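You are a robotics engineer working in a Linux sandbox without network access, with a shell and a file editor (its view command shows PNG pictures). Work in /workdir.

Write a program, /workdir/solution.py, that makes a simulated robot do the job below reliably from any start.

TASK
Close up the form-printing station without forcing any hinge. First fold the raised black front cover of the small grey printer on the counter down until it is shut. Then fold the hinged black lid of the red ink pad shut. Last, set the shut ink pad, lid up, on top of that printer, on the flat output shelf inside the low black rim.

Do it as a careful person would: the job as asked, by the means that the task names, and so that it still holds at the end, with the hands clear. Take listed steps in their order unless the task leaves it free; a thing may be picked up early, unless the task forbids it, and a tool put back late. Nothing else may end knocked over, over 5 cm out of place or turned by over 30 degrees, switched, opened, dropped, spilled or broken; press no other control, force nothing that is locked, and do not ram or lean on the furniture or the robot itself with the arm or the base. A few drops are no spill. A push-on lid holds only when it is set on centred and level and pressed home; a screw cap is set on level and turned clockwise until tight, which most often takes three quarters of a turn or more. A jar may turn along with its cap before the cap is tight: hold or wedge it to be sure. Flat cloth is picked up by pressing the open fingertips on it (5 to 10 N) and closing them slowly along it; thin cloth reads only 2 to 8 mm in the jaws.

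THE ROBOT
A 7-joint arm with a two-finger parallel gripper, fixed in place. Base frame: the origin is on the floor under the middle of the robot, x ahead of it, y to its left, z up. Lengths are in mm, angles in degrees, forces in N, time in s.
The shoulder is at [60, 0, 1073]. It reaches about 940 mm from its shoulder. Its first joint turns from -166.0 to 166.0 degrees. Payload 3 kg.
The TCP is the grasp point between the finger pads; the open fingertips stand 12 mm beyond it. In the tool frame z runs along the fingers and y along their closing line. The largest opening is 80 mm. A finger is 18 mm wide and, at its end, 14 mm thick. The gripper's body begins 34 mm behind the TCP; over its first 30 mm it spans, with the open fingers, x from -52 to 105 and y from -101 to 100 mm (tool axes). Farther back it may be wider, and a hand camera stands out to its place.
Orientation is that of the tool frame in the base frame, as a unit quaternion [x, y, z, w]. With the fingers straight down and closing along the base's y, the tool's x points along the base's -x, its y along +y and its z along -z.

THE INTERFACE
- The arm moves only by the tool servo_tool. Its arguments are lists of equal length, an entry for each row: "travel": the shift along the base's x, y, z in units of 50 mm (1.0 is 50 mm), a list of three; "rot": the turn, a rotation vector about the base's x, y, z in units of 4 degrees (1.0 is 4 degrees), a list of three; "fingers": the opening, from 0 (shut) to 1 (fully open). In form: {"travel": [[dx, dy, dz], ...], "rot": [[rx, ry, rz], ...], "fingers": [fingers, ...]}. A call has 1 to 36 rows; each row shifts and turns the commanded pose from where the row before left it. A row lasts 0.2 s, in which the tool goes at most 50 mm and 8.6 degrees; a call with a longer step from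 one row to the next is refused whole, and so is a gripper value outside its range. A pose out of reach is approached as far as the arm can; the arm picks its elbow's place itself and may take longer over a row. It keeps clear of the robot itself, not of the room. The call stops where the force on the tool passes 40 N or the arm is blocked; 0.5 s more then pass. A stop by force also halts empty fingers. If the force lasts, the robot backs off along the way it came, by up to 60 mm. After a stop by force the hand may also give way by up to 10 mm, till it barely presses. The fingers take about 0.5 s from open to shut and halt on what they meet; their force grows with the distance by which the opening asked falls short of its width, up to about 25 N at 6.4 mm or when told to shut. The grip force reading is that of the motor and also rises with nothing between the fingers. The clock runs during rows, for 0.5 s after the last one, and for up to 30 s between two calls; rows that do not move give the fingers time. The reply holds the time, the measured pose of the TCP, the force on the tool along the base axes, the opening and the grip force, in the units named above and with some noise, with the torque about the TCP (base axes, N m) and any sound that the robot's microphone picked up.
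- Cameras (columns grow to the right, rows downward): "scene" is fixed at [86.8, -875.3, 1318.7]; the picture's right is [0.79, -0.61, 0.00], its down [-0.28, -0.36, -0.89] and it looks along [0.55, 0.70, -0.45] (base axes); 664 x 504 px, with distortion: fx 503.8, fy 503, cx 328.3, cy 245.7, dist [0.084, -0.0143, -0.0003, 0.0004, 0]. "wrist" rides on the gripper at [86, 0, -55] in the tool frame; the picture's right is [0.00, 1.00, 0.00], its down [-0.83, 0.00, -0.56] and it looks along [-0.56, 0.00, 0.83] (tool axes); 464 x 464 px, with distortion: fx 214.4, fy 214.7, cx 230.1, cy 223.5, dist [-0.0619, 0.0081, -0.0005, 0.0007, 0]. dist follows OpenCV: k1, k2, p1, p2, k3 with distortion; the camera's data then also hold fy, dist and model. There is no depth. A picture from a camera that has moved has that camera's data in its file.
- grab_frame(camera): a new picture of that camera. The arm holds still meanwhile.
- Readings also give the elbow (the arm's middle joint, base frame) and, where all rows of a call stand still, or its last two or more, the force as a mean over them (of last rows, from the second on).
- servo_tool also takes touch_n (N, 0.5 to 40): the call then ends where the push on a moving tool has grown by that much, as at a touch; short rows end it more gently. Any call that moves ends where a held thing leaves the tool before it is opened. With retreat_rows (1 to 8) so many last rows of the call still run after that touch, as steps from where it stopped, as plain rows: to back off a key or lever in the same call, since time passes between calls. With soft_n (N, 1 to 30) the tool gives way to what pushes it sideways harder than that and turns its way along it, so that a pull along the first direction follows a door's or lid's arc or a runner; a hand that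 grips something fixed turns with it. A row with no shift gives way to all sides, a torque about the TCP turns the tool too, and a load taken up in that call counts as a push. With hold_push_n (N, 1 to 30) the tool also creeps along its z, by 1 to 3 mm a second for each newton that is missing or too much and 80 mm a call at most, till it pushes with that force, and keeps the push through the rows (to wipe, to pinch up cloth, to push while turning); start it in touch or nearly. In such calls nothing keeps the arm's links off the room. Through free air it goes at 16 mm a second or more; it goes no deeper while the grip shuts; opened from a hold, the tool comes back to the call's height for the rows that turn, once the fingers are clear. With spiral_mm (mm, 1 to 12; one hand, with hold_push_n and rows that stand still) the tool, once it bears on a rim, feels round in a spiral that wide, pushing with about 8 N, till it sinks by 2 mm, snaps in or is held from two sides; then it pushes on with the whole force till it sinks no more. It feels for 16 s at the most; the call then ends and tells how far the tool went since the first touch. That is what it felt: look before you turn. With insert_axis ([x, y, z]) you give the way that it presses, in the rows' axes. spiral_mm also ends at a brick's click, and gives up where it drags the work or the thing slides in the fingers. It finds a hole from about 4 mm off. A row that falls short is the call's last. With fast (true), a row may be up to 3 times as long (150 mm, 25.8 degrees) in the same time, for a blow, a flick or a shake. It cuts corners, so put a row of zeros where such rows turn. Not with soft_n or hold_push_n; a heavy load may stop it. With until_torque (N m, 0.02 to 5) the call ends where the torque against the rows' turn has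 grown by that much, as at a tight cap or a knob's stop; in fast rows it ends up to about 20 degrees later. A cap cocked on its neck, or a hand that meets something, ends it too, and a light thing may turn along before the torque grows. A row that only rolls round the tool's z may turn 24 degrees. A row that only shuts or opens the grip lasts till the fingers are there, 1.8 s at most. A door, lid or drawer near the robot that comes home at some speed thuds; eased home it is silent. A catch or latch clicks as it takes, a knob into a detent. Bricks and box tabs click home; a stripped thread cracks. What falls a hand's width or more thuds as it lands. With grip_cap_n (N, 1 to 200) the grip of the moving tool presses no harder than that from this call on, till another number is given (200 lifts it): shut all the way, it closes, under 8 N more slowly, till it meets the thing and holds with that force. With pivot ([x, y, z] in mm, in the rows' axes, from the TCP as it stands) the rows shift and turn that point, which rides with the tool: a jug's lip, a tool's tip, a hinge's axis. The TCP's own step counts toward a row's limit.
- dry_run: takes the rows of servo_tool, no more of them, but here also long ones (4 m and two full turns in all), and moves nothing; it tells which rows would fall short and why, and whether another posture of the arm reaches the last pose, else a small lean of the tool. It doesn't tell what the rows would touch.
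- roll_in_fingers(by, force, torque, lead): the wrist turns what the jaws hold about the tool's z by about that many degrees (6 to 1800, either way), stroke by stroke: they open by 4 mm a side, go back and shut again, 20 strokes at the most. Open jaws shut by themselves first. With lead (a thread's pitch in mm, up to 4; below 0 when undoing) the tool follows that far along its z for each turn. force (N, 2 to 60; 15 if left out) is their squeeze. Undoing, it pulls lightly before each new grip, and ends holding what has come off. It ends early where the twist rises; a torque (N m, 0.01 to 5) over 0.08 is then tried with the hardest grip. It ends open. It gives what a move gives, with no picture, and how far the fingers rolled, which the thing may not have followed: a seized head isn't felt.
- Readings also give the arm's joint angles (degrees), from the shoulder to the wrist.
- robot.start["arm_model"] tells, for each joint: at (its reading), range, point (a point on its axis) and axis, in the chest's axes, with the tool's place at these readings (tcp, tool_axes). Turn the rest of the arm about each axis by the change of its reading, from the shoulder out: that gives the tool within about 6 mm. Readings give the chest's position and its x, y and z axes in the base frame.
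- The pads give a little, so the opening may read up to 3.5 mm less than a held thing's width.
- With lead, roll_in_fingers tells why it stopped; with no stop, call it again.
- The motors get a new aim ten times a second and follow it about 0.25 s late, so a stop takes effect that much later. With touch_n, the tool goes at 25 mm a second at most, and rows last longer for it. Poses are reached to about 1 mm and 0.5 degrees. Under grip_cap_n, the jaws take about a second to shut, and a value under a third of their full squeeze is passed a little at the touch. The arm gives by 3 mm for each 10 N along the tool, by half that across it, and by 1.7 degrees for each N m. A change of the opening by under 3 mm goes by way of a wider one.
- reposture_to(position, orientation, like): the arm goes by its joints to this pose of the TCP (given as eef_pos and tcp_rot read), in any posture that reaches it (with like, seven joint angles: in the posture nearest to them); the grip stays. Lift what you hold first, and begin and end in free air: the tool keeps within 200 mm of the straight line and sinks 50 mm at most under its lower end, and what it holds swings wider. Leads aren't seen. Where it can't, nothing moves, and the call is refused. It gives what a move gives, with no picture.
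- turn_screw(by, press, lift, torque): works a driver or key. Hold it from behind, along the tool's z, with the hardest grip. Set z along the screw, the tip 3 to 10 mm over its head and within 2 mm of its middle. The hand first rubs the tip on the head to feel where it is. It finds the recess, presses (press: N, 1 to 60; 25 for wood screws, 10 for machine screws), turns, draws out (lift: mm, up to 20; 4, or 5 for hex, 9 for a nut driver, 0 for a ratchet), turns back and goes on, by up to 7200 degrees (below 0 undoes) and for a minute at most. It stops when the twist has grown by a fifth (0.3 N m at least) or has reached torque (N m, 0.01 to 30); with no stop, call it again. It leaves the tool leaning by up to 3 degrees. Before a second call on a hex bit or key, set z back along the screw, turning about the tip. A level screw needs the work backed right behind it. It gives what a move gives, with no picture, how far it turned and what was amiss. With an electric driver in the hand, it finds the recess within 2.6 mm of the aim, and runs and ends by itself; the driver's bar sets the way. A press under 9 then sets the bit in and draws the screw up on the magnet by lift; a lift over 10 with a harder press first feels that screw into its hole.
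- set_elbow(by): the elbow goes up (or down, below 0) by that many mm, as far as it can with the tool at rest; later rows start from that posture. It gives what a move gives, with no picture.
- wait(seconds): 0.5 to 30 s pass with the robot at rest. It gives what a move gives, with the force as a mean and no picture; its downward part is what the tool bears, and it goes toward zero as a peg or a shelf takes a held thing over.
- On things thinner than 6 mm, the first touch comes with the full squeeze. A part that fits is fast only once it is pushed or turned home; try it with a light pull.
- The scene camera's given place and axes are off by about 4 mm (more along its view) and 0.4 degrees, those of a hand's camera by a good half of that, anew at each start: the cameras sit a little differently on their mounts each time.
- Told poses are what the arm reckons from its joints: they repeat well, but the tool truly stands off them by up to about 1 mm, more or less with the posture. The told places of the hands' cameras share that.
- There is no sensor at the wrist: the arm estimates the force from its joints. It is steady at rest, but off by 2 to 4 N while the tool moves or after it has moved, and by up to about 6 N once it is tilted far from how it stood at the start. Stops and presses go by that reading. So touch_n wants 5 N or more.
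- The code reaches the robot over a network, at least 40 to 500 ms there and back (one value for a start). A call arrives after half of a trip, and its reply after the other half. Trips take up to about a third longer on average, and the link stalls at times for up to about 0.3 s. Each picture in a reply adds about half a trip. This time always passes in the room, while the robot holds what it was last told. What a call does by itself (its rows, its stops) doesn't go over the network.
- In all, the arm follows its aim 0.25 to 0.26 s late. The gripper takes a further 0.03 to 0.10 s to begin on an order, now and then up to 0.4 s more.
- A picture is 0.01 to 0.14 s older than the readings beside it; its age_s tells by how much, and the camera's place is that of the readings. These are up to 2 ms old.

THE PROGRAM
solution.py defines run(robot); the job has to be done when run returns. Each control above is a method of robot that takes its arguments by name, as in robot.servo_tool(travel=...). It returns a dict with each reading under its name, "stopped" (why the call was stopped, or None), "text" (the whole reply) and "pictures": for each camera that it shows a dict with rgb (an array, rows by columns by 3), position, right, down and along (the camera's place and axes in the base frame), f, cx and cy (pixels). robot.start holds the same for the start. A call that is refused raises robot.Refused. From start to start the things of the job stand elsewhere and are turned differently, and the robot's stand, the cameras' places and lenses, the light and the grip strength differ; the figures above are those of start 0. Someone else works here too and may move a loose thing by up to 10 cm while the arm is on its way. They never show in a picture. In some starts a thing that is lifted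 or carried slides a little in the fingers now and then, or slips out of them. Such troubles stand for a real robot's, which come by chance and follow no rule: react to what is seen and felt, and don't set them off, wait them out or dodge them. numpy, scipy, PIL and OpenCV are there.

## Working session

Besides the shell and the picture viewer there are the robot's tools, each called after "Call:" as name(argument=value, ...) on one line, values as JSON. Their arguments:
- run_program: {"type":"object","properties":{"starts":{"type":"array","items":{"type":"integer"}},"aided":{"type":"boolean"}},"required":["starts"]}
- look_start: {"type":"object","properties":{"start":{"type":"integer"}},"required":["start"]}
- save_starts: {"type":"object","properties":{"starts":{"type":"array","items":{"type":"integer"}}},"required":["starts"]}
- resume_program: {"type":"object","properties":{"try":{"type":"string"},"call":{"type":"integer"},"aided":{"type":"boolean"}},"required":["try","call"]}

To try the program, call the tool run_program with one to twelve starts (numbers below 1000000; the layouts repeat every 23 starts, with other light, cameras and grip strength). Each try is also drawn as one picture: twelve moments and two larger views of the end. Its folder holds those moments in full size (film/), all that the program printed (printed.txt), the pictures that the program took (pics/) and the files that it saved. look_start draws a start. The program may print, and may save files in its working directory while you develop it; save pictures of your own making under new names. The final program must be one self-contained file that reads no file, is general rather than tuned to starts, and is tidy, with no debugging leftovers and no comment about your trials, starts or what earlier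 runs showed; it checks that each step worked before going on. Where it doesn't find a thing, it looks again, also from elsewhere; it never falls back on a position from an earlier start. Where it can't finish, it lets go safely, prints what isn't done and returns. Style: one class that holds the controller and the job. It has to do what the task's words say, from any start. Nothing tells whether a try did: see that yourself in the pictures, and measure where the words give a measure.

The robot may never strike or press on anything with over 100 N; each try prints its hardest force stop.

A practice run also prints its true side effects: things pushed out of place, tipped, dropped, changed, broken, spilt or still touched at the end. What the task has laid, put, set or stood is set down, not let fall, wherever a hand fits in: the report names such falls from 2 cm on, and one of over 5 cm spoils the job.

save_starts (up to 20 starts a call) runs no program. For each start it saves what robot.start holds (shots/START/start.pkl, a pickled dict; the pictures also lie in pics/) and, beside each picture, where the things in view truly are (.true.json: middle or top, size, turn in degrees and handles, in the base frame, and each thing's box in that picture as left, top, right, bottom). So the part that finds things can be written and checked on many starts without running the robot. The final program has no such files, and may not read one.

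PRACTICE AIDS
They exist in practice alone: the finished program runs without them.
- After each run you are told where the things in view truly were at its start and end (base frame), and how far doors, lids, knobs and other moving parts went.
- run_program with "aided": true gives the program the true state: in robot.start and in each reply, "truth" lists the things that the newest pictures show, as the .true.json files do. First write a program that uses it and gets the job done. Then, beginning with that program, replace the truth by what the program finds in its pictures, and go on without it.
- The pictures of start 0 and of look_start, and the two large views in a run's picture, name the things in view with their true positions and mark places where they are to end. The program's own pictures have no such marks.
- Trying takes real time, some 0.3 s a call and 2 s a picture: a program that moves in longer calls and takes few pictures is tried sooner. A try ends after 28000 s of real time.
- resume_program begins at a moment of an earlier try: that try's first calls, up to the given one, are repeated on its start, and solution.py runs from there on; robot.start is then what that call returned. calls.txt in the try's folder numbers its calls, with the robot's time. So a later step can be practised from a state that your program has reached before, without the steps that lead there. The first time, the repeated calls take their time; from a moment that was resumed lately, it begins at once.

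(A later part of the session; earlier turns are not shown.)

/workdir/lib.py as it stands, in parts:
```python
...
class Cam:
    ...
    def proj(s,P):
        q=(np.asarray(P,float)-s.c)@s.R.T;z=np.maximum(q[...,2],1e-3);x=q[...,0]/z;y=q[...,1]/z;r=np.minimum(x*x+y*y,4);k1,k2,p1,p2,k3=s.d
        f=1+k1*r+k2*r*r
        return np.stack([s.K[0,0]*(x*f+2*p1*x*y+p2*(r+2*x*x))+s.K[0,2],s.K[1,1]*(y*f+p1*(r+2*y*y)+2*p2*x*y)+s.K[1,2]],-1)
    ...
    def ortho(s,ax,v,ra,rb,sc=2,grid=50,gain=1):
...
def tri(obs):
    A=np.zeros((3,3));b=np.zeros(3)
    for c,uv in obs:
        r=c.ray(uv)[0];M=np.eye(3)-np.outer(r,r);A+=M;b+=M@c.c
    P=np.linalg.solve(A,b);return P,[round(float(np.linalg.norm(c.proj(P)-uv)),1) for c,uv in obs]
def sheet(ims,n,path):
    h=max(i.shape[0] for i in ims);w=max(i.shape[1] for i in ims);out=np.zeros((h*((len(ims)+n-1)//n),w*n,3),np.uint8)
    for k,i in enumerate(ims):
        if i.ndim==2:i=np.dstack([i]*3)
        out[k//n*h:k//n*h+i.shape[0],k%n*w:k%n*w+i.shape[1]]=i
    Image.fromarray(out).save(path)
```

View /workdir/v/a.png

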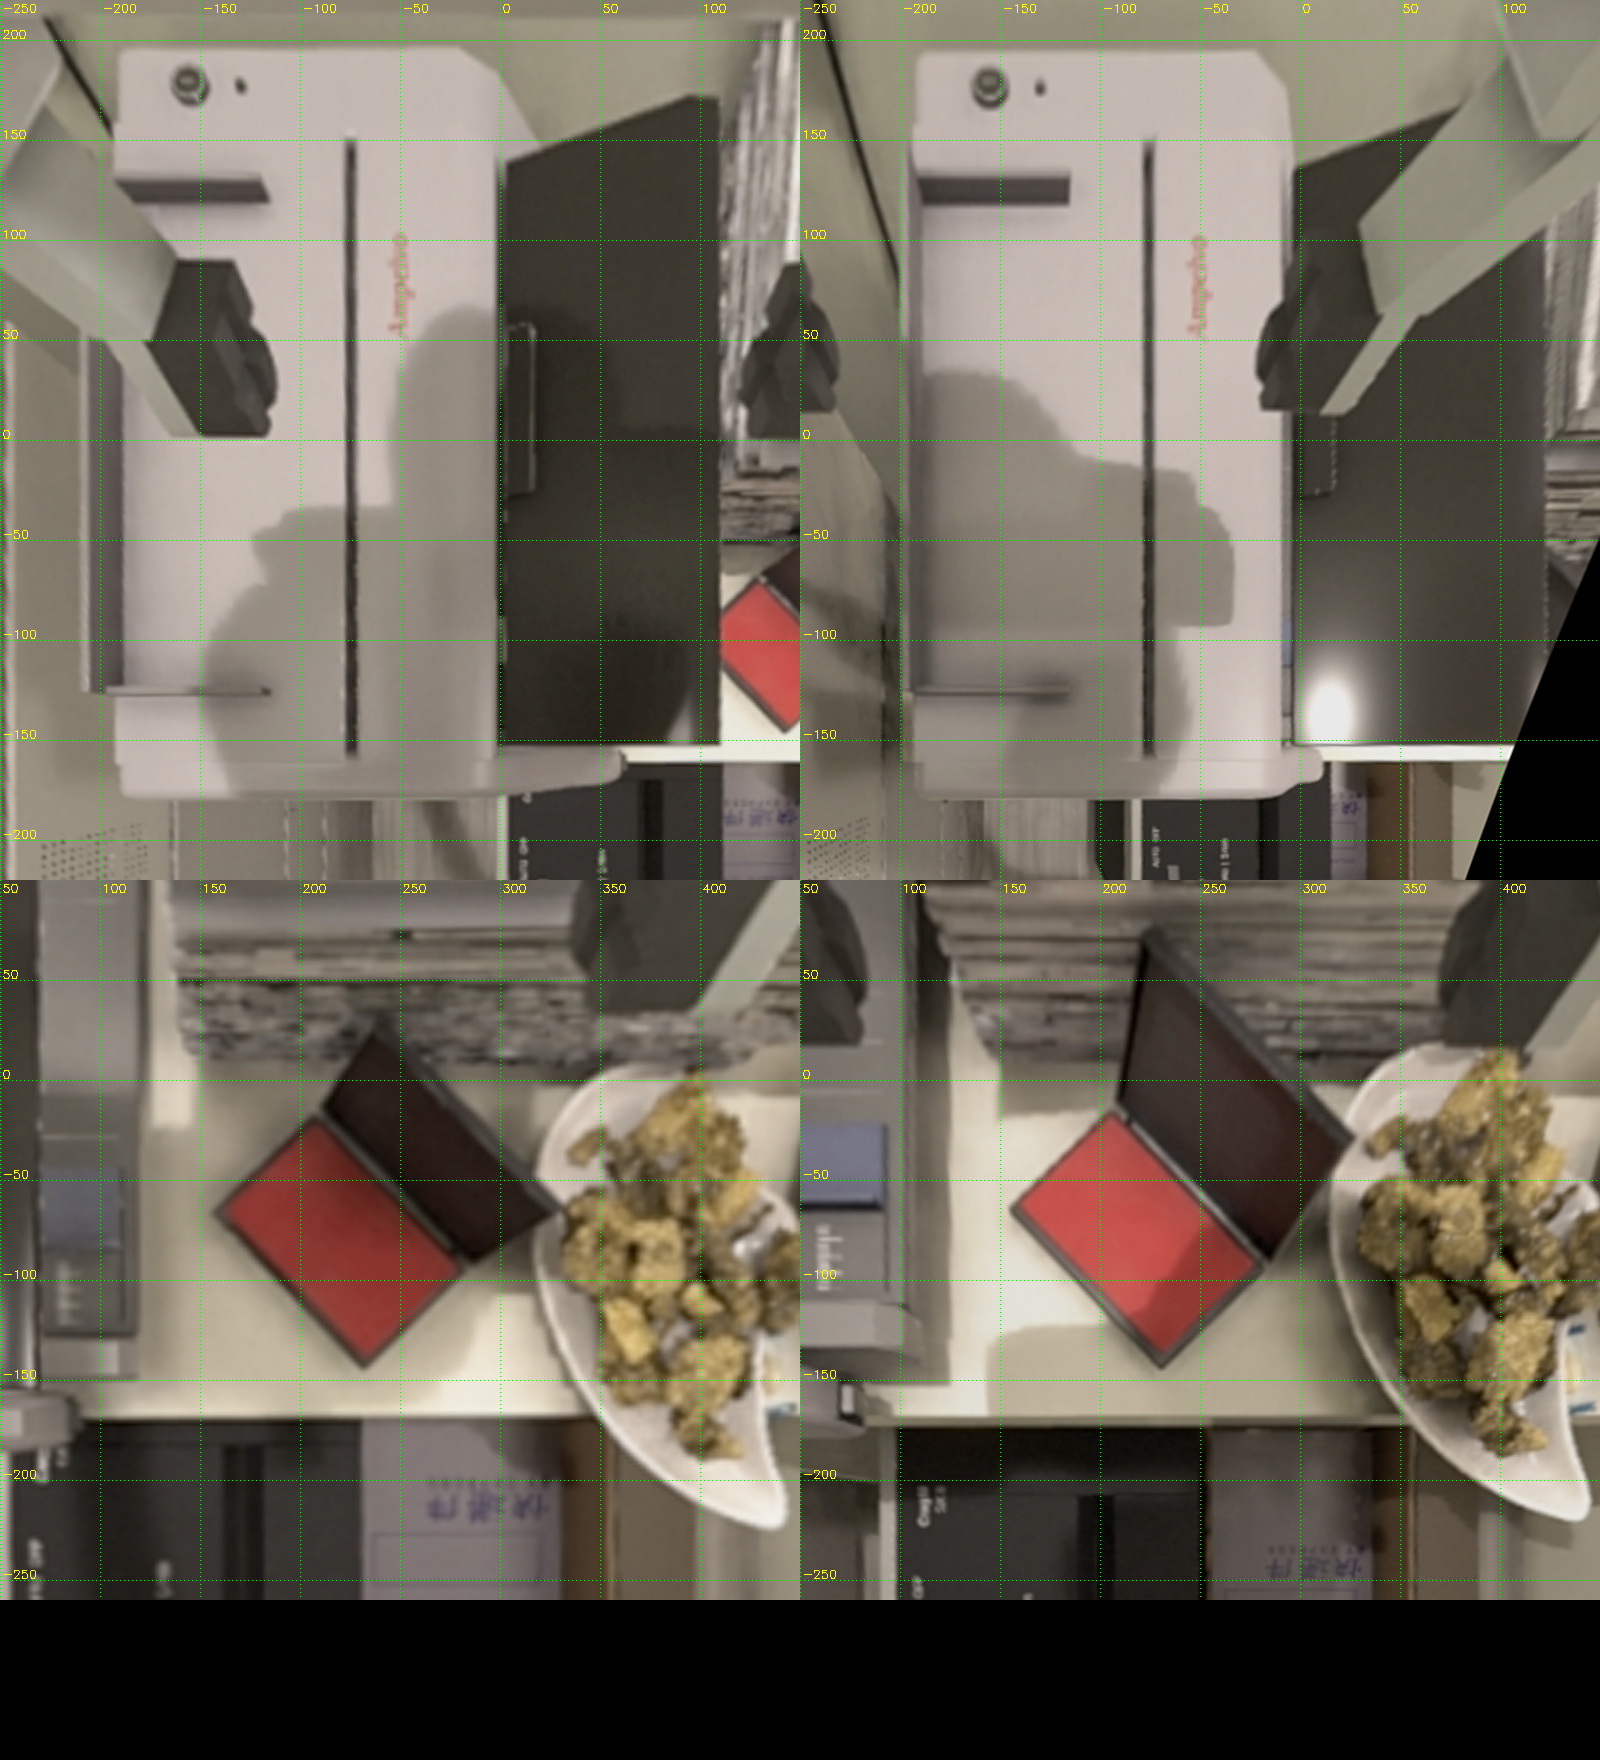

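```bash
cd /workdir; python3 - <<'E'
from lib import *
out,S,o=pickle.load(open('runs/004_start0/views.pkl','rb'))
C=[Cam(g['pictures']['wrist'],S,o) for g in out]
sheet([C[i].ortho(1,-165,(-220,220),(740,1000),2,gain=1.8) for i in (5,9)]+[C[i].ortho(1,5,(50,490),(740,1100),2,gain=1.5) for i in (5,9)],2,'v/a.png')
E
```

```text
(no output)
```

View /workdir/v/a.png

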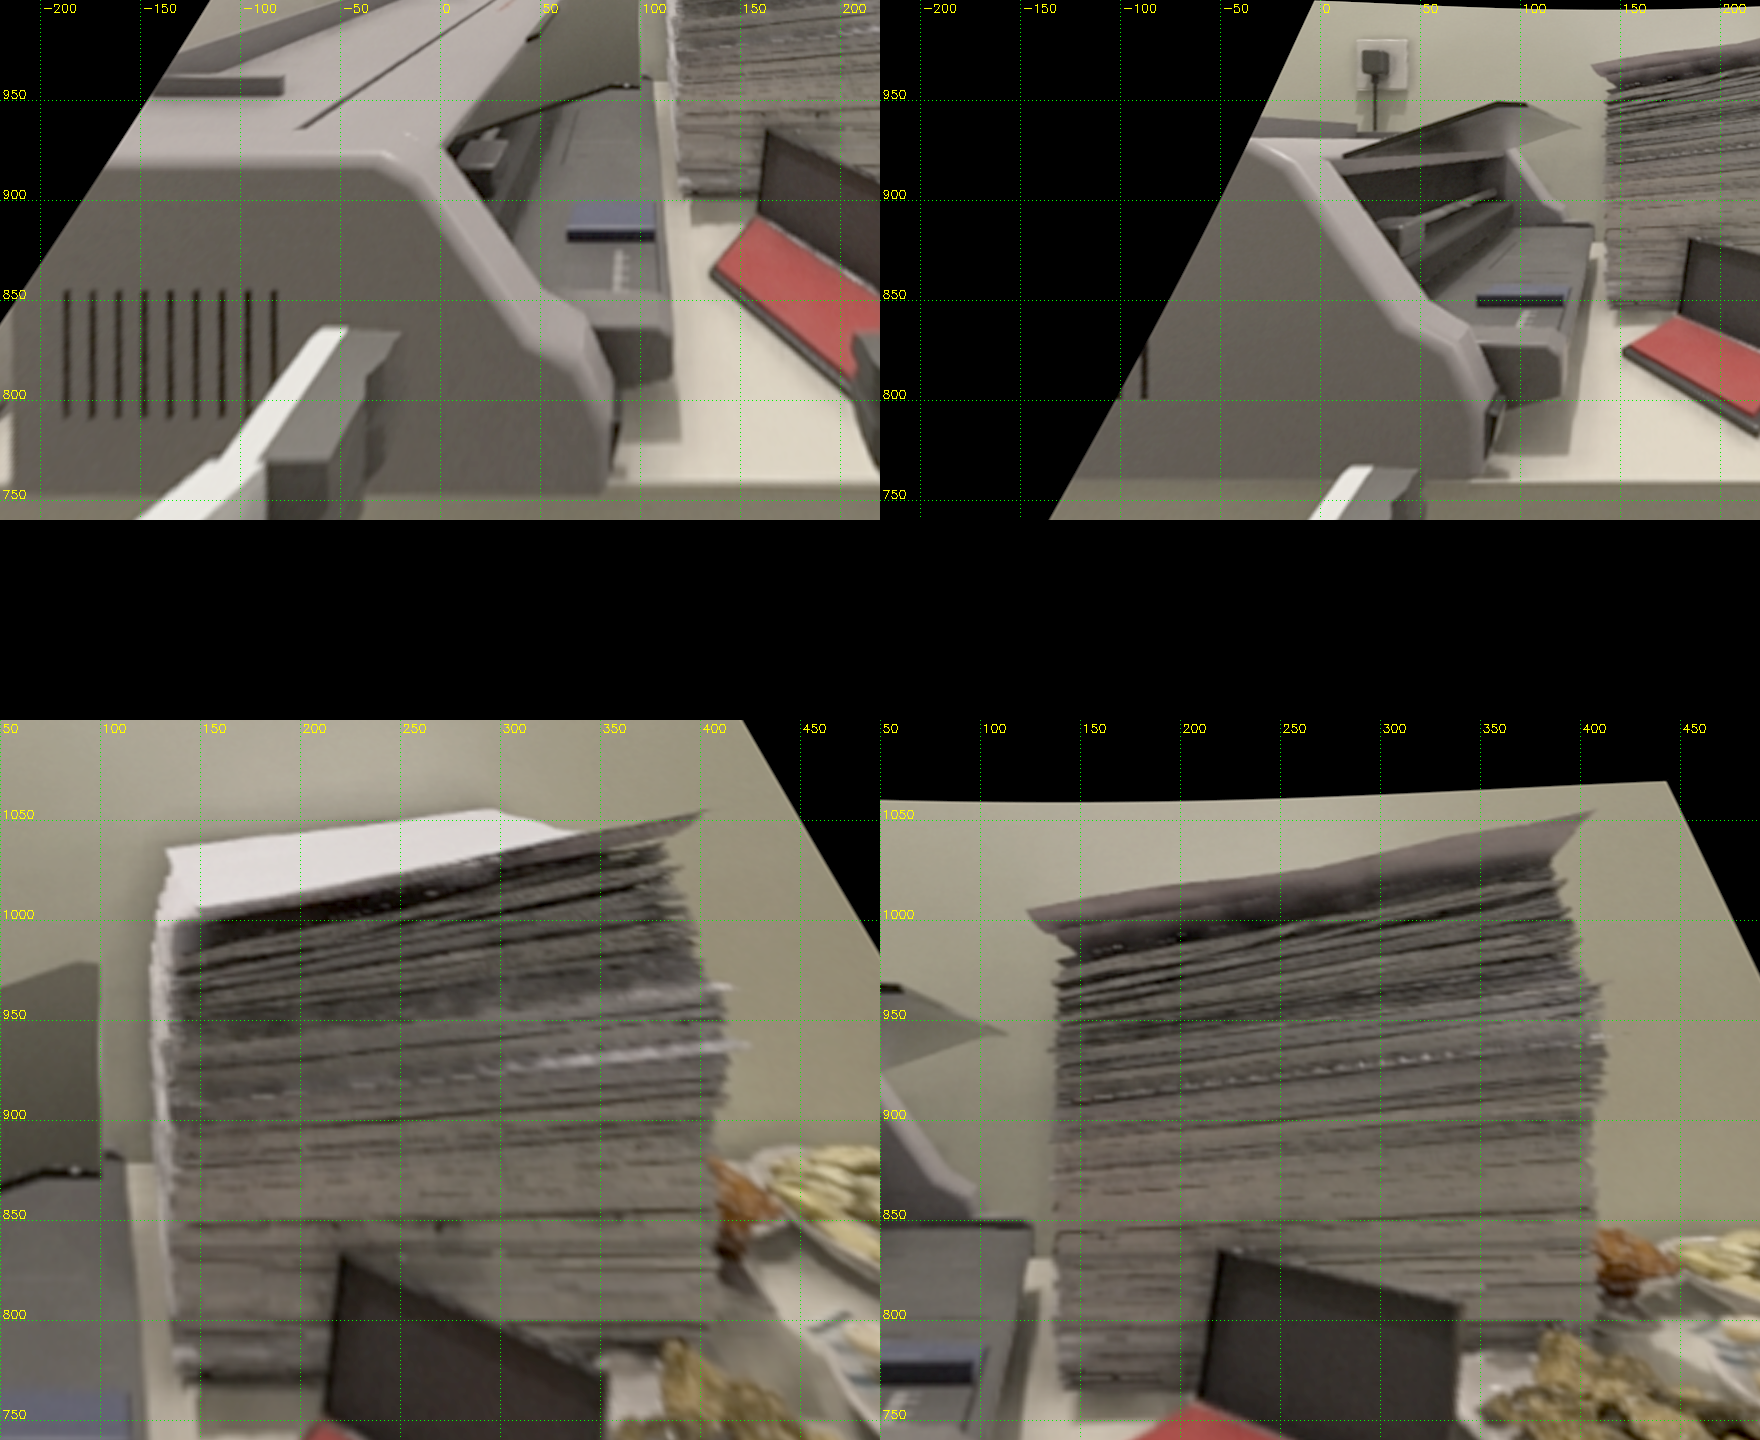

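```bash
cd /workdir; python3 - <<'E'
from lib import *
from scipy.spatial.transform import Rotation as Ro
ims=[]
for s,ax in ((12,1),(6,1),(13,1),(5,0),(14,0),(8,0)):
    d=pickle.load(open(f'shots/{s}/start.pkl','rb'))
    R=Ro.from_quat(d['tcp_rot']).as_matrix()@np.diag([1,-1,-1])
    c=Cam(d['pictures']['scene'],R,np.array(d['eef_pos']));print(c.c)
    ims.append(c.ortho(ax,0,(-150,150),(-30,350),2,gain=1.3))
sheet(ims,3,'v/a.png')
out,S,o=pickle.load(open('runs/004_start0/views.pkl','rb'))
C=[Cam(g['pictures']['wrist'],S,o) for g in out]
# plane sweep on the stack face
ys=np.arange(-20,40,2.)
for z in (790,830,870,910,950,980):
  row=[]
  for x in (165,220,280,340,385):
    sc=[]
    for y in ys:
        P=[cv2.cvtColor(C[i].ortho(1,y,(x-25,x+25),(z-18,z+18),.5,0),cv2.COLOR_RGB2GRAY).astype(float).ravel() for i in (5,6,8,9)]
        sc.append(np.corrcoef(P).mean())
    row.append((int(ys[np.argmax(sc)]),round(float(max(sc)),2)))
  print(z,row)
# top corners
def uv(i,x,z):return C[i].proj([x,5,z])
print(tri([(C[5],uv(5,404,1055)),(C[9],uv(9,407,1055)),(C[6],np.array([1366-928,649-464.]))]))
print(tri([(C[9],uv(9,123,1005)),(C[6],np.array([1169-928,584-464.])),(C[8],np.array([286,993-928.])),(C[1],np.array([717-464,320.]))]))
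E
```

```text
[104.8 445.8  98.3]
[162.7 961.9 319.6]
[371.  839.   85.1]
[942.2 659.1 373.9]
[-706.7  413.7  196. ]
[476.1 208.   60.2]
790 [(4, 0.56), (-10, 0.91), (38, 0.25), (-20, 0.57), (30, 0.49)]
830 [(18, 0.67), (-6, 0.89), (-20, 0.7), (12, 0.53), (10, 0.45)]
870 [(10, 0.72), (8, 0.8), (8, 0.81), (8, 0.77), (6, 0.74)]
910 [(14, 0.48), (30, 0.62), (2, 0.58), (0, 0.62), (-2, 0.82)]
950 [(26, 0.61), (24, 0.73), (24, 0.73), (4, 0.76), (-20, 0.65)]
980 [(26, 0.76), (26, 0.84), (24, 0.69), (22, 0.76), (18, 0.56)]
(array([ 410.5,   10.1, 1055.1]), [1.4, 1.8, 1.6])
(array([127.6, -24.8, 997.4]), [2.3, 3.6, 1.8, 0.5])
```

View /workdir/v/a.png

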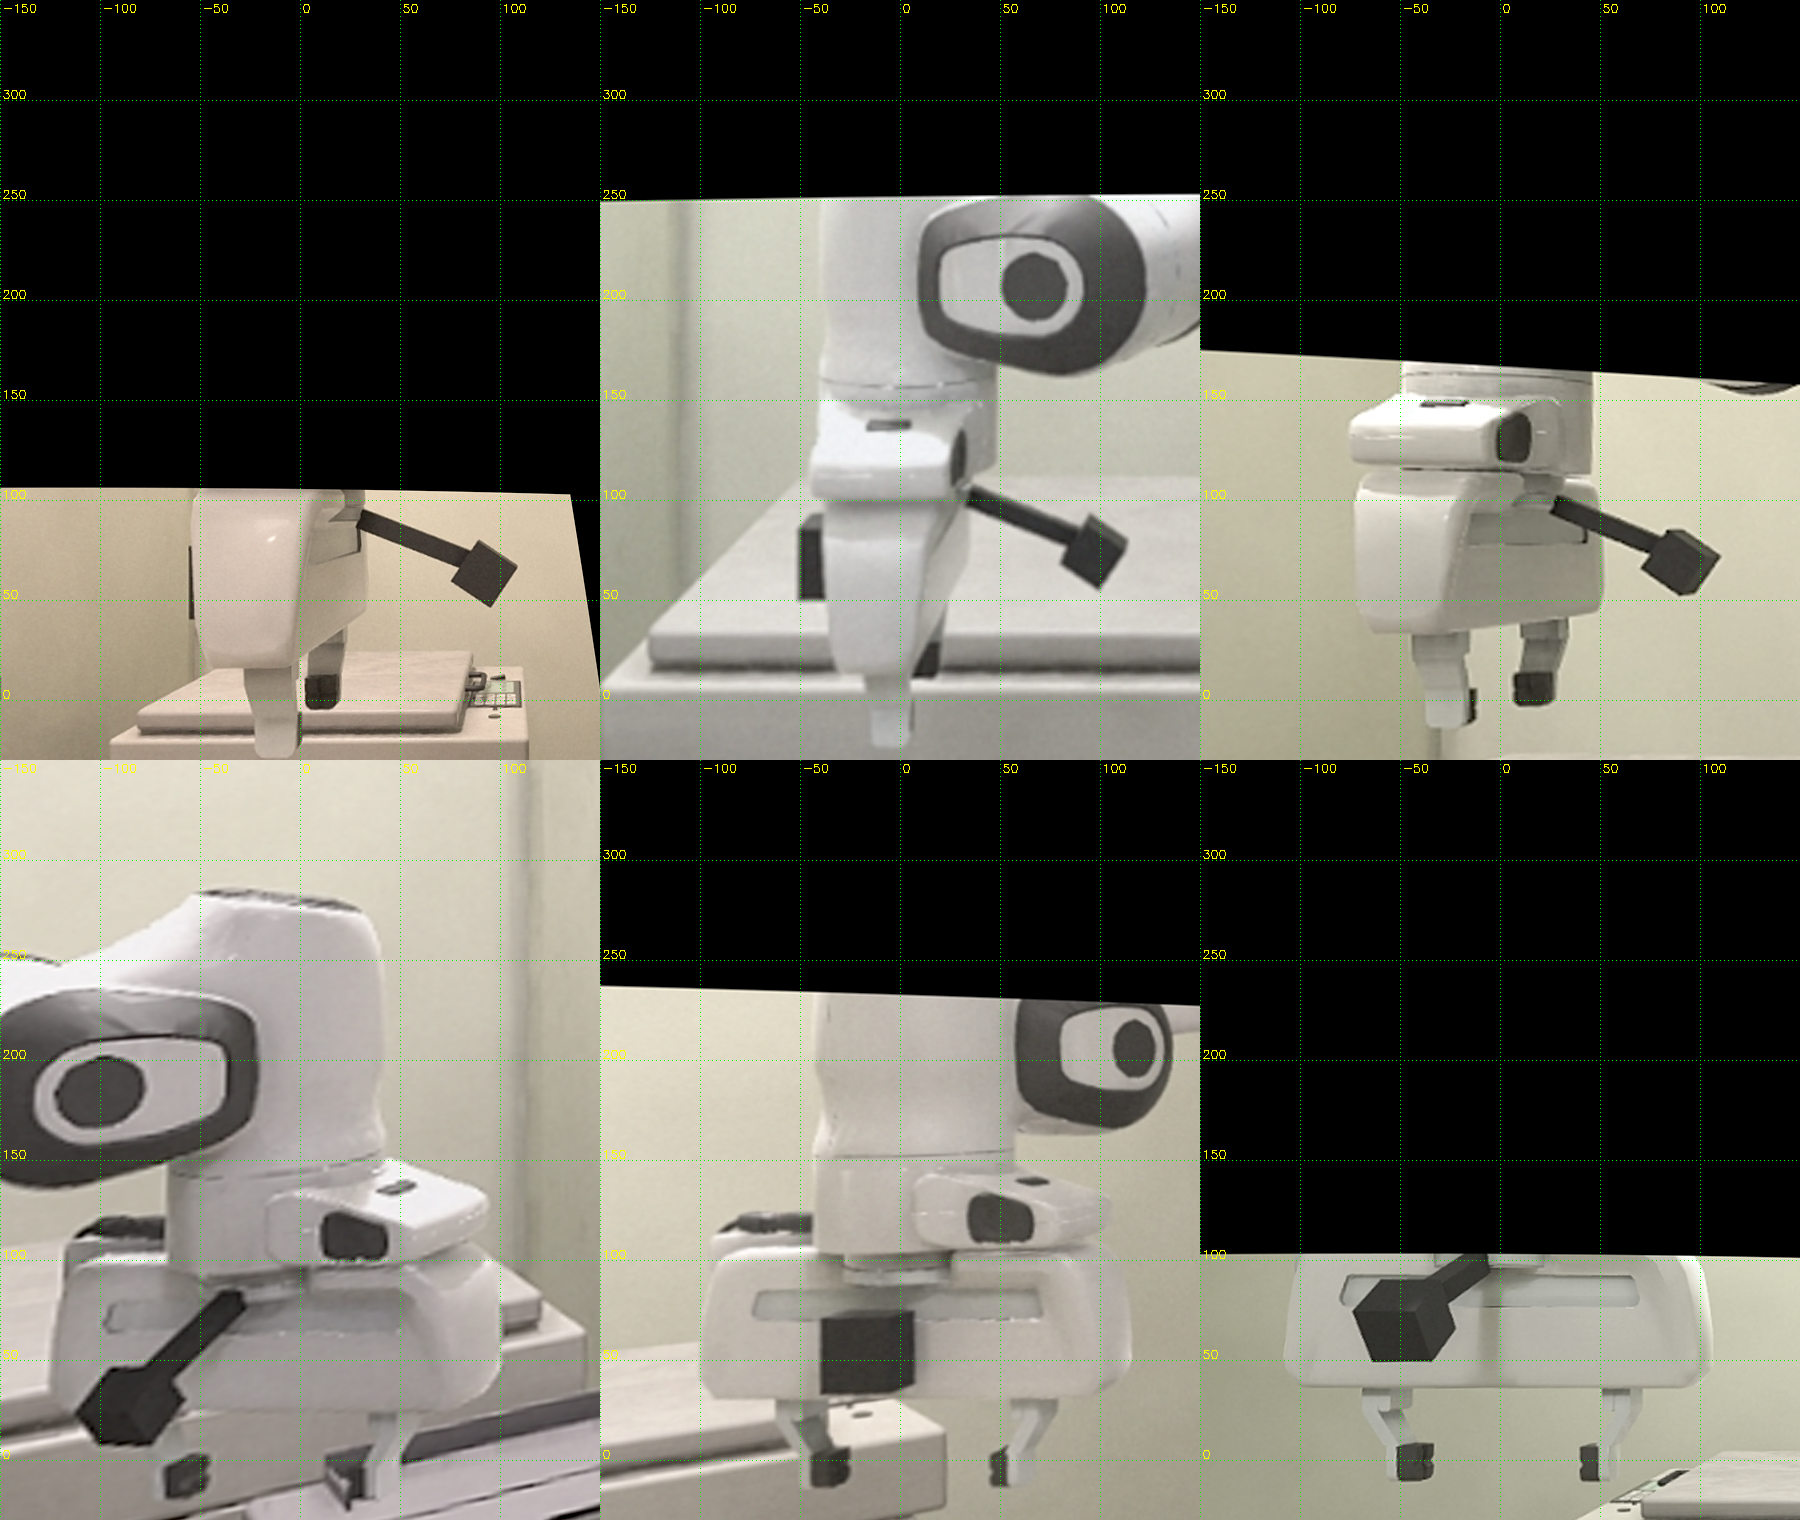

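```bash
cd /workdir; python3 - <<'E'
from lib import *
out,S,o=pickle.load(open('runs/004_start0/views.pkl','rb'))
C=[Cam(g['pictures']['wrist'],S,o) for g in out]
B=[((-195,-180,760),(-25,195,931)),((0,-150,785),(120,150,812)),((0,-152,785),(120,-130,820)),((0,-180,760),(82,-155,825)),((-195,-126,931),(-115,-120,943)),((-196,-126,931),(-190,126,955)),((135,5,760),(412,230,1010)),((308,-215,760),(440,5,795)),((-900,-480,900),(-290,200,986))]
def draw(c,sc=2):
    im=cv2.resize((255*(c.rgb/255.)**.7).astype(np.uint8),None,fx=sc,fy=sc,interpolation=cv2.INTER_CUBIC)
    for k,(a,b) in enumerate(B):
        col=[(0,255,0),(255,255,0),(0,255,255),(255,0,255)][k%4]
        V=np.array([[ (a,b)[i>>j&1][j] for j in range(3)] for i in range(8)],float)
        for i in range(8):
            for j in range(3):
                if not i>>j&1:
                    P=np.linspace(V[i],V[i|1<<j],60);q=(P-c.c)@c.R.T;P=P[(q[:,2]>0)&(np.hypot(q[:,0],q[:,1])<1.8*q[:,2])]
                    if len(P)>1:cv2.polylines(im,[((c.proj(P)+.5)*sc-.5).round().astype(np.int32)],False,col,1)
    return im[:int(385*sc)]
sheet([draw(C[i]) for i in (0,4,6,9)],2,'v/a.png')
E
```

```text
(no output)
```

View /workdir/v/a.png

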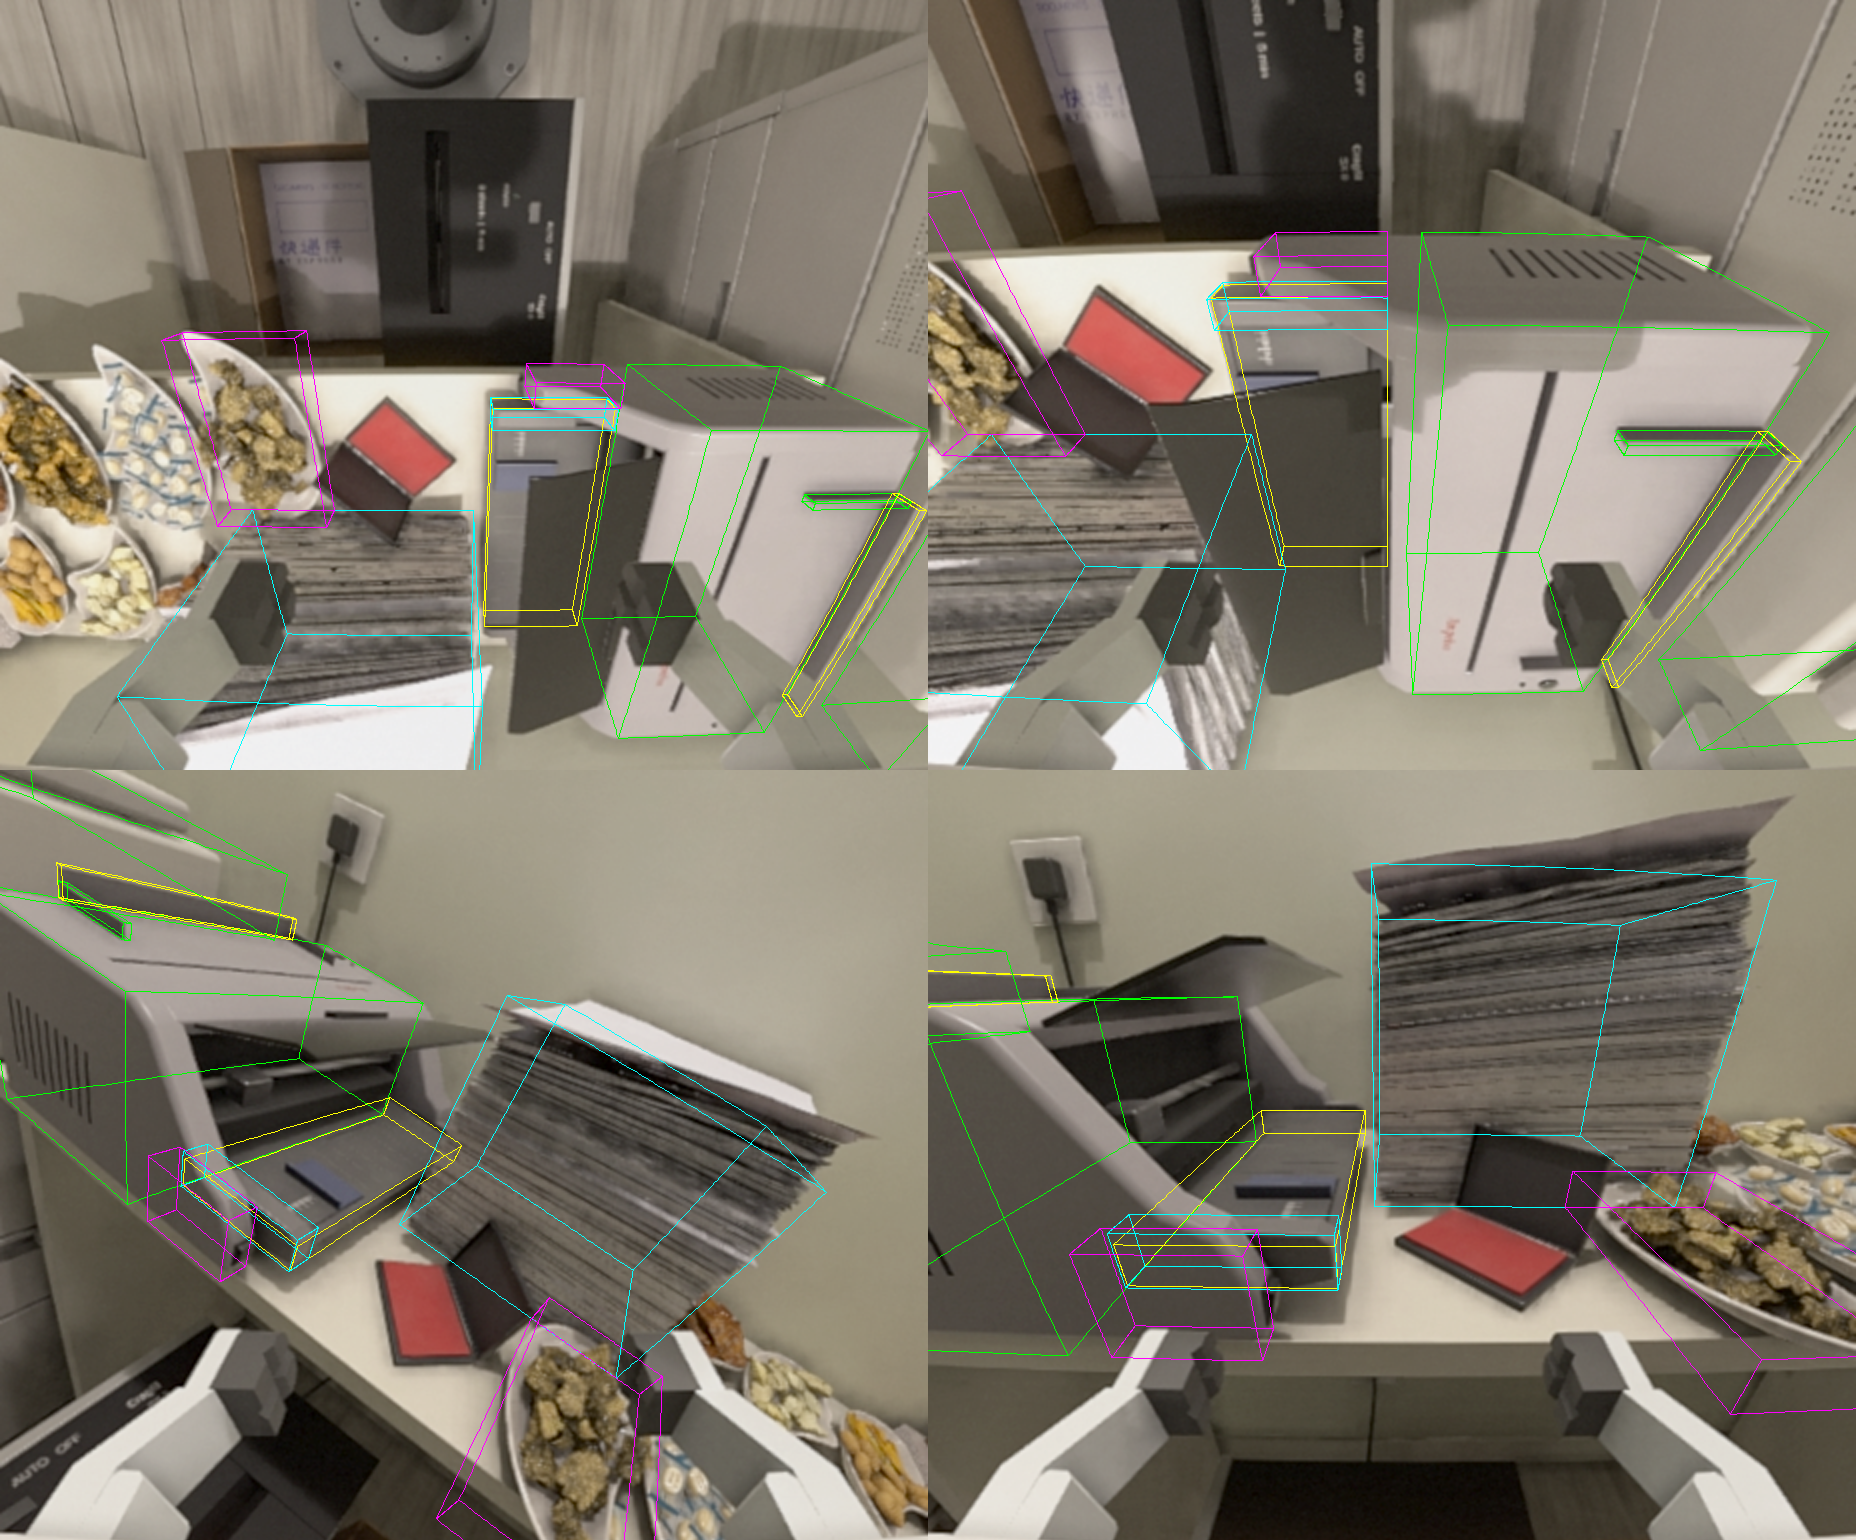

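```bash
cd /workdir; cat > base_exp.py <<'E'
import numpy as np, pickle
from scipy.spatial.transform import Rotation as Ro
np.set_printoptions(precision=1,suppress=True,linewidth=200)
def tool(spin,lx=0,ly=0):
    s=np.radians(spin);R=np.array([[np.cos(s),np.sin(s),0],[np.sin(s),-np.cos(s),0],[0,0,-1]])
    return Ro.from_rotvec([-ly,lx,0],degrees=True).as_matrix()@R
class X:
    def __init__(s,robot):
        s.robot=robot;s.r=robot.start;s.T={};s.upd(s.r);s.f=1;s.out=[]
        if 'printer cover' not in s.T or 'printer output shelf' not in s.T: s.upd(robot.grab_frame(camera='scene'))
        s.yaw=s.T['printer output shelf']['yaw'];s.S=Ro.from_euler('z',s.yaw,degrees=True).as_matrix();s.o=np.array(s.T['printer cover']['pivot']);s.o[2]=0
    def upd(s,r):
        for t in r.get('truth',[]):s.T[t['name']]=t
    def L(s,p):return s.S.T@(np.array(p)-s.o)
    def pose(s):return s.L(s.r['eef_pos']),s.S.T@Ro.from_quat(s.r['tcp_rot']).as_matrix()
    def go(s,*poses,f=None,v=35,w=7,hold=0,**k):
        if f is not None:s.f=f
        p0,R0=s.pose();tr=[];ro=[]
        for p,R in poses:
            rv=Ro.from_matrix(R@R0.T).as_rotvec(degrees=True);d=np.array(p,float)-p0
            n=int(max(np.linalg.norm(d)/v,np.linalg.norm(rv)/w))+1
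            tr+=[list(s.S@d/n/50)]*n;ro+=[list(s.S@rv/n/4)]*n;p0,R0=np.array(p,float),R
        tr+=[[0,0,0]]*hold;ro+=[[0,0,0]]*hold
        for i in range(0,len(tr),36):
            s.r=s.robot.servo_tool(travel=tr[i:i+36],rot=ro[i:i+36],fingers=[s.f]*len(tr[i:i+36]),**k);s.upd(s.r)
            if s.r['stopped']:break
        s.log(p0)
    def log(s,aim):
        r=s.r;pad=s.T.get('ink pad',{});extra={k:v for k,v in r.items() if k not in('stopped','text','time','eef_pos','tcp_rot','contact_force','moment','finger_gap','finger_force','joint angles','elbow','chest position','chest axes','truth','pictures',"joints allow a turn about the tool's z of")}
        print(r['time'],s.pose()[0],'err',s.pose()[0]-aim,'F',s.S.T@r['contact_force'],'gap',r['finger_gap'],r['finger_force'],'cov',s.T['printer cover']['now'],'lid',s.T['ink pad lid']['now'],'pad',s.L(pad['centre']),(pad['yaw']-s.yaw+180)%360-180,pad['tilt'],'q',np.round(r['joint angles']).astype(int),r['stopped'] or '',extra or '')
    def snap(s,c='wrist'):
        g=s.robot.grab_frame(camera=c);s.upd(g);s.out.append((g,s.r));pickle.dump((s.out,s.S,s.o),open('views.pkl','wb'))
    def pad(s):
        p=s.T['ink pad'];return s.L(p['centre']),np.radians(p['yaw']-s.yaw)
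def tip(pt,n,R):
    return pt+n*(np.abs(n@R)@[7,12,7]+2)-3*R[:,2]
E
cat base_exp.py > solution.py; cat >> solution.py <<'E'
def run(robot):
    x=X(robot)
    x.go(((75,-200,1100),tool(0,0,-20)),f=0)
    x.snap();x.snap('scene')
    def cov(a):
        t=np.radians(a-62.4);d=np.array([np.cos(t),0,np.sin(t)]);n=np.array([-np.sin(t),0,np.cos(t)])
        R=tool(0,np.interp(a,[0,80],[25,5]),-12)
        return tip(np.array([0,-110,921])+d*75+n*1.5,n,R),R
    x.go(cov(95))
    for a in (84,80,76,70,60,45,30,20,12,8,5,3,1,-1,-3):
        x.go(cov(a),v=6,hold=2,touch_n=8)
        if x.r['stopped']:break
    x.go(x.pose(),hold=3)
    x.go(cov(20));x.go(((150,-170,980),tool(0,0,-12)));x.snap();x.snap('scene')
    c,yw=x.pad();u=np.array([np.cos(yw),np.sin(yw),0]);b=np.array([-np.sin(yw),np.cos(yw),0]);h=c+37*b;h[2]=768
    def lid(a,r=58):
        t=np.radians(a);d=-b*np.cos(t)+np.array([0,0,np.sin(t)]);n=b*np.sin(t)+np.array([0,0,np.cos(t)])
        R=tool(-10,0,-15)
        return tip(h+d*r+n*6,n,R),R
    p,R=lid(112);x.go((p+[0,0,50],R));x.snap();x.go((p,R),v=10,touch_n=6)
    for a in (106,102,95,85,70,55,40,25,15,10,6,4,2,0,-2,-4,-6):
        x.go(lid(a),v=6,hold=2,touch_n=7)
        if x.r['stopped']:break
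    p,R=x.pose();x.go((p+[0,0,40],R));x.snap();x.go(((220,-170,950),tool(0,0,-12)),f=1);x.snap();x.snap('scene')
E
```

```text
(no output)
```

Call:
run_program(starts=[0], aided=true)

```text
start 0: the program ran to its end; ended at 37 s after 33 calls; force stops 1, the hardest at 40 N; side effects: none; picture: runs/005_start0/film.png
truly, at the start (base frame, mm): printer cover middle [652.0, -411.0, 937.0], turned to 80.0 degrees (shut 0.0, open 135.0); ink pad lid middle [479.0, -521.0, 802.0], turned to 105.1 degrees (shut 0.0, open 178.0); ink pad middle [480.0, -469.0, 766.0], turned 179.0 degrees; printer output shelf top [785.0, -276.0, 931.0], turned -135.0 degrees; printer power switch middle [510.0, -319.0, 789.0], turned to -12.0 degrees (shut -12.0, open 12.0); paper guide middle [578.0, -376.0, 813.0], slid to 0.0 (shut 0.0, open 34.0)
truly, at the end (base frame, mm): printer cover middle [672.0, -391.0, 871.0], turned to -0.0 degrees (shut 0.0, open 135.0); ink pad lid middle [479.0, -521.0, 802.0], turned to 105.1 degrees (shut 0.0, open 178.0); ink pad middle [480.0, -469.0, 766.0], turned 179.0 degrees; printer output shelf top [785.0, -276.0, 931.0], turned -135.0 degrees; fish skin crisp middle [357.0, -527.0, 798.0], turned 162.0 degrees; fish skin crisp middle [390.0, -538.0, 797.0], turned 160.0 degrees; printer power switch middle [510.0, -319.0, 789.0], turned to -12.0 degrees (shut -12.0, open 12.0); fish skin crisp middle [371.0, -538.0, 790.0], turned 153.0 degrees; paper guide middle [578.0, -376.0, 813.0], slid to 0.0 (shut 0.0, open 34.0); fish skin crisp middle [369.0, -560.0, 802.0], turned 143.0 degrees; fish skin crisp middle [335.0, -521.0, 781.0], turned 174.0 degrees; fish skin crisp middle [397.0, -561.0, 792.0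], turned 166.0 degrees; fish skin crisp middle [345.0, -544.0, 789.0], turned 143.0 degrees; fish skin crisp middle [398.0, -555.0, 779.0], turned 136.0 degrees; fish skin crisp middle [343.0, -561.0, 797.0], turned 167.0 degrees; fish skin crisp middle [315.0, -540.0, 793.0], turned 117.0 degrees
truly, parts that move: printer cover turns from 0 (shut) to 135 (open) degrees: 80 at the start, -0 to 80 on the way, -0 at the end; ink pad lid turns from 0 (shut) to 178 (open) degrees: 105.1 at the start, 105.1 to 105.1 on the way, 105.1 at the end; printer power switch turns from -12 (shut) to 12 (open) degrees: -12 at the start, -12 to -12 on the way, -12 at the end; paper guide slides from 0 (shut) to 34 (open) mm: 0 at the start, 0 to 0 on the way, 0 at the end
6.7 [  50.1 -110.7  865.8] err [0. 0. 0.] F [ 1.3 -0.9  2.6] gap 0.0 20.1 cov -0.0 lid 105.1 pad [216.4 -79.2 766. ] -46.0 0 q [ -29   25   -5  120   57   29 -128]  {'mean force': [-1.67, -0.46, 2.57]}
27.5 [  65.8 -110.4  882.8] err [-0.4  0.2 -1.2] F [1.1 0.4 0.4] gap 0.0 19.9 cov -0.0 lid 105.1 pad [216.4 -79.2 766. ] -46.0 0 q [ -26   22   -9  122   49   28 -121]  
29.1 [ 149.6 -169.8  979.3] err [-0.4  0.2 -0.7] F [ 0.9 -1.2  1. ] gap 0.0 19.4 cov -0.0 lid 105.1 pad [216.4 -79.2 766. ] -46.0 0 q [-15   1 -26 136  -1  31 -86]  
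31.4 [241.5 -63.9 898.3] err [-32.7 -39.7  32.3] F [-1.  -2.5  0.9] gap 0.0 0.1 cov -0.0 lid 105.1 pad [216.4 -79.2 766. ] -46.0 0 q [ -30   26  -20  116   23   26 -105] stopped in row 7: the force on the tool passed its limit at 40 N (the readings are from after the stop); the commanded pose is now the measured one {'stops so far': '1, the hardest at 40 N', 'stopped in row 7': 'the force on the tool passed its limit at 40 N (the readings are from after the stop); the commanded pose is now the measured one'}
32.6 [241.6 -63.9 898. ] err [-32.5 -39.7  82. ] F [ 0.2 -0.6 -0.2] gap 0.0 0.1 cov -0.0 lid 105.1 pad [216.4 -79.2 766. ] -46.0 0 q [ -30   26  -20  116   23   26 -105] stopped in row 1: the force on the tool changed by as much as was asked; the commanded pose now lies on the row's line, as far along as the tool got {'stops so far': '1, the hardest at 40 N', 'stopped in row 1': "the force on the tool changed by as much as was asked; the commanded pose now lies on the row's line, as far along as the tool got"}
33.7 [241.1 -62.8 897.7] err [-29.5 -35.2  77.5] F [-0.4 -4.2  2.4] gap 0.0 0.0 cov -0.0 lid 105.1 pad [216.4 -79.2 766. ] -46.0 0 q [ -30   26  -20  116   23   25 -105] stopped in row 2: the force on the tool changed by as much as was asked; the commanded pose now lies on the row's line, as far along as the tool got {'stops so far': '1, the hardest at 40 N', 'stopped in row 2': "the force on the tool changed by as much as was asked; the commanded pose now lies on the row's line, as far along as the tool got"}
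35.0 [241.7 -64.3 935.6] err [ 0.6 -1.6 -2.1] F [-1.2 -5.7 -2.4] gap 0.0 0.2 cov -0.0 lid 105.1 pad [216.4 -79.2 766. ] -46.0 0 q [ -28   22  -23  116   19   30 -102]  {'stops so far': '1, the hardest at 40 N'}
36.6 [ 219.8 -168.9  951.6] err [-0.2  1.1  1.6] F [0.8 1.1 0.9] gap 80.0 0.0 cov -0.0 lid 105.1 pad [216.4 -79.2 766. ] -46.0 0 q [-23   5 -26 137   6  27 -98]  {'stops so far': '1, the hardest at 40 N'}
```

```bash
cd /workdir; cut -c1-260 runs/005_start0/printed.txt | head -19 | sed 's/lid 105.*q/q/'
```

```text
2.0 [  75.2 -200.3 1099.9] err [ 0.2 -0.3 -0.1] F [ 1.4 -2.   0.9] gap 0.0 19.5 cov 80.0 q [-10 -16 -22 137 -17  40 -66]  
4.0 [  55.8 -110.5  977.5] err [0.6 0.1 0.3] F [ 0.2 -0.4  1. ] gap 0.0 19.1 cov 80.0 q [ -9  13 -25 122  14  34 -88]  
5.6 [  64.3 -110.5  965.2] err [-0.2  0.1 -0.3] F [ 0.9 -0.1  0.9] gap 0.0 20.1 cov 80.0 q [-10  14 -24 122  16  33 -91]  {'mean force': [-0.73, -0.3, 0.88]}
6.9 [  66.9 -110.6  960.8] err [-0.4  0.   0. ] F [-1.3 -1.   1.9] gap 0.0 19.1 cov 78.4 q [-10  14 -24 123  15  32 -90]  {'mean force': [0.3, 1.3, 1.32]}
8.1 [  69.3 -110.7  955.8] err [-0.5 -0.1 -0. ] F [0.6 0.8 1.5] gap 0.0 19.1 cov 73.6 q [-11  14 -24 123  17  31 -92]  {'mean force': [-0.24, -0.7, 1.72]}
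9.6 [  73.2 -110.2  947.9] err [ 0.4  0.4 -0.2] F [-0.7  0.   0.8] gap 0.0 19.6 cov 65.3 q [-13  15 -22 123  21  31 -97]  {'mean force': [0.28, 0.47, 1.28]}
11.2 [  76.4 -111.4  934.4] err [ 0.4 -0.7 -0. ] F [-0.4  0.3  1.1] gap 0.0 19.7 cov 55.9 q [ -16   16  -20  124   27   29 -101]  {'mean force': [-0.07, -0.07, 1.12]}
13.0 [  75.9 -110.   914.4] err [-0.3  0.6  0.3] F [ 0.1 -1.6  0.2] gap 0.0 19.6 cov 43.8 q [ -20   19  -16  123   35   29 -109]  {'mean force': [-1.05, 0.73, 0.65]}
14.8 [  72.7 -110.5  895.4] err [ 0.9  0.2 -0.2] F [ 0.1 -0.1  2.1] gap 0.0 19.6 cov 28.3 q [ -23   21  -12  122   43   29 -116]  {'mean force': [-0.3, -0.18, 1.92]}
16.5 [  65.5 -110.6  883.7] err [-0.8  0.  -0.3] F [ 1.2 -0.2 -0.2] gap 0.0 19.3 cov 17.3 q [ -25   22  -10  122   48   28 -120]  {'mean force': [-0.98, -0.52, 0.53]}
17.9 [  59.9 -110.8  876. ] err [-0.4 -0.2  0.6] F [ 0.8 -1.8  0.9] gap 0.0 19.8 cov 10.1 q [ -27   23   -8  122   52   28 -123]  {'mean force': [-1.77, 0.01, 0.88]}
19.1 [  56.9 -110.7  870.9] err [ 0.  -0.1 -0.5] F [ 1.  -0.4  1.1] gap 0.0 19.6 cov 6.1 q [ -28   24   -7  121   54   29 -125]  {'mean force': [-1.01, -0.61, 1.0]}
20.4 [  54.6 -110.9  868.6] err [ 0.5 -0.3  0.1] F [ 0.4 -0.1  0.3] gap 0.0 19.6 cov 3.5 q [ -28   24   -6  121   55   29 -127]  {'mean force': [-0.65, -0.33, 0.19]}
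21.6 [  52.4 -110.5  866.4] err [ 0.2  0.1 -0.3] F [ 2.4 -0.   0.1] gap 0.0 19.0 cov 1.0 q [ -28   25   -6  121   56   29 -127]  {'mean force': [-1.34, -1.23, 0.54]}
22.8 [  50.7 -110.4  865.8] err [0.5 0.2 0.9] F [3.  0.6 1.9] gap 0.0 20.0 cov -0.0 q [ -28   25   -6  120   56   29 -126]  {'mean force': [-1.54, -2.38, 1.75], 'heard': 'thud'}
24.1 [  49.6 -110.6  865.2] err [1.5 0.  2. ] F [ 5.7 -0.8  5.9] gap 0.0 20.2 cov -0.0 q [ -29   25   -5  120   57   29 -128]  {'mean force': [-4.48, -3.57, 6.14]}
25.2 [  50.1 -110.7  865.8] err [ 4.2 -0.1  4.2] F [ 2.  -1.7  3.1] gap 0.0 19.6 cov -0.0 q [ -29   25   -5  120   57   29 -128] stopped in row 2: the force on the tool changed by as much as was asked; the commanded po
26.7 [  50.1 -110.7  865.8] err [0. 0. 0.] F [ 1.3 -0.9  2.6] gap 0.0 20.1 cov -0.0 q [ -29   25   -5  120   57   29 -128]  {'mean force': [-1.67, -0.46, 2.57]}
27.5 [  65.8 -110.4  882.8] err [-0.4  0.2 -1.2] F [1.1 0.4 0.4] gap 0.0 19.9 cov -0.0 q [ -26   22   -9  122   49   28 -121]  
```

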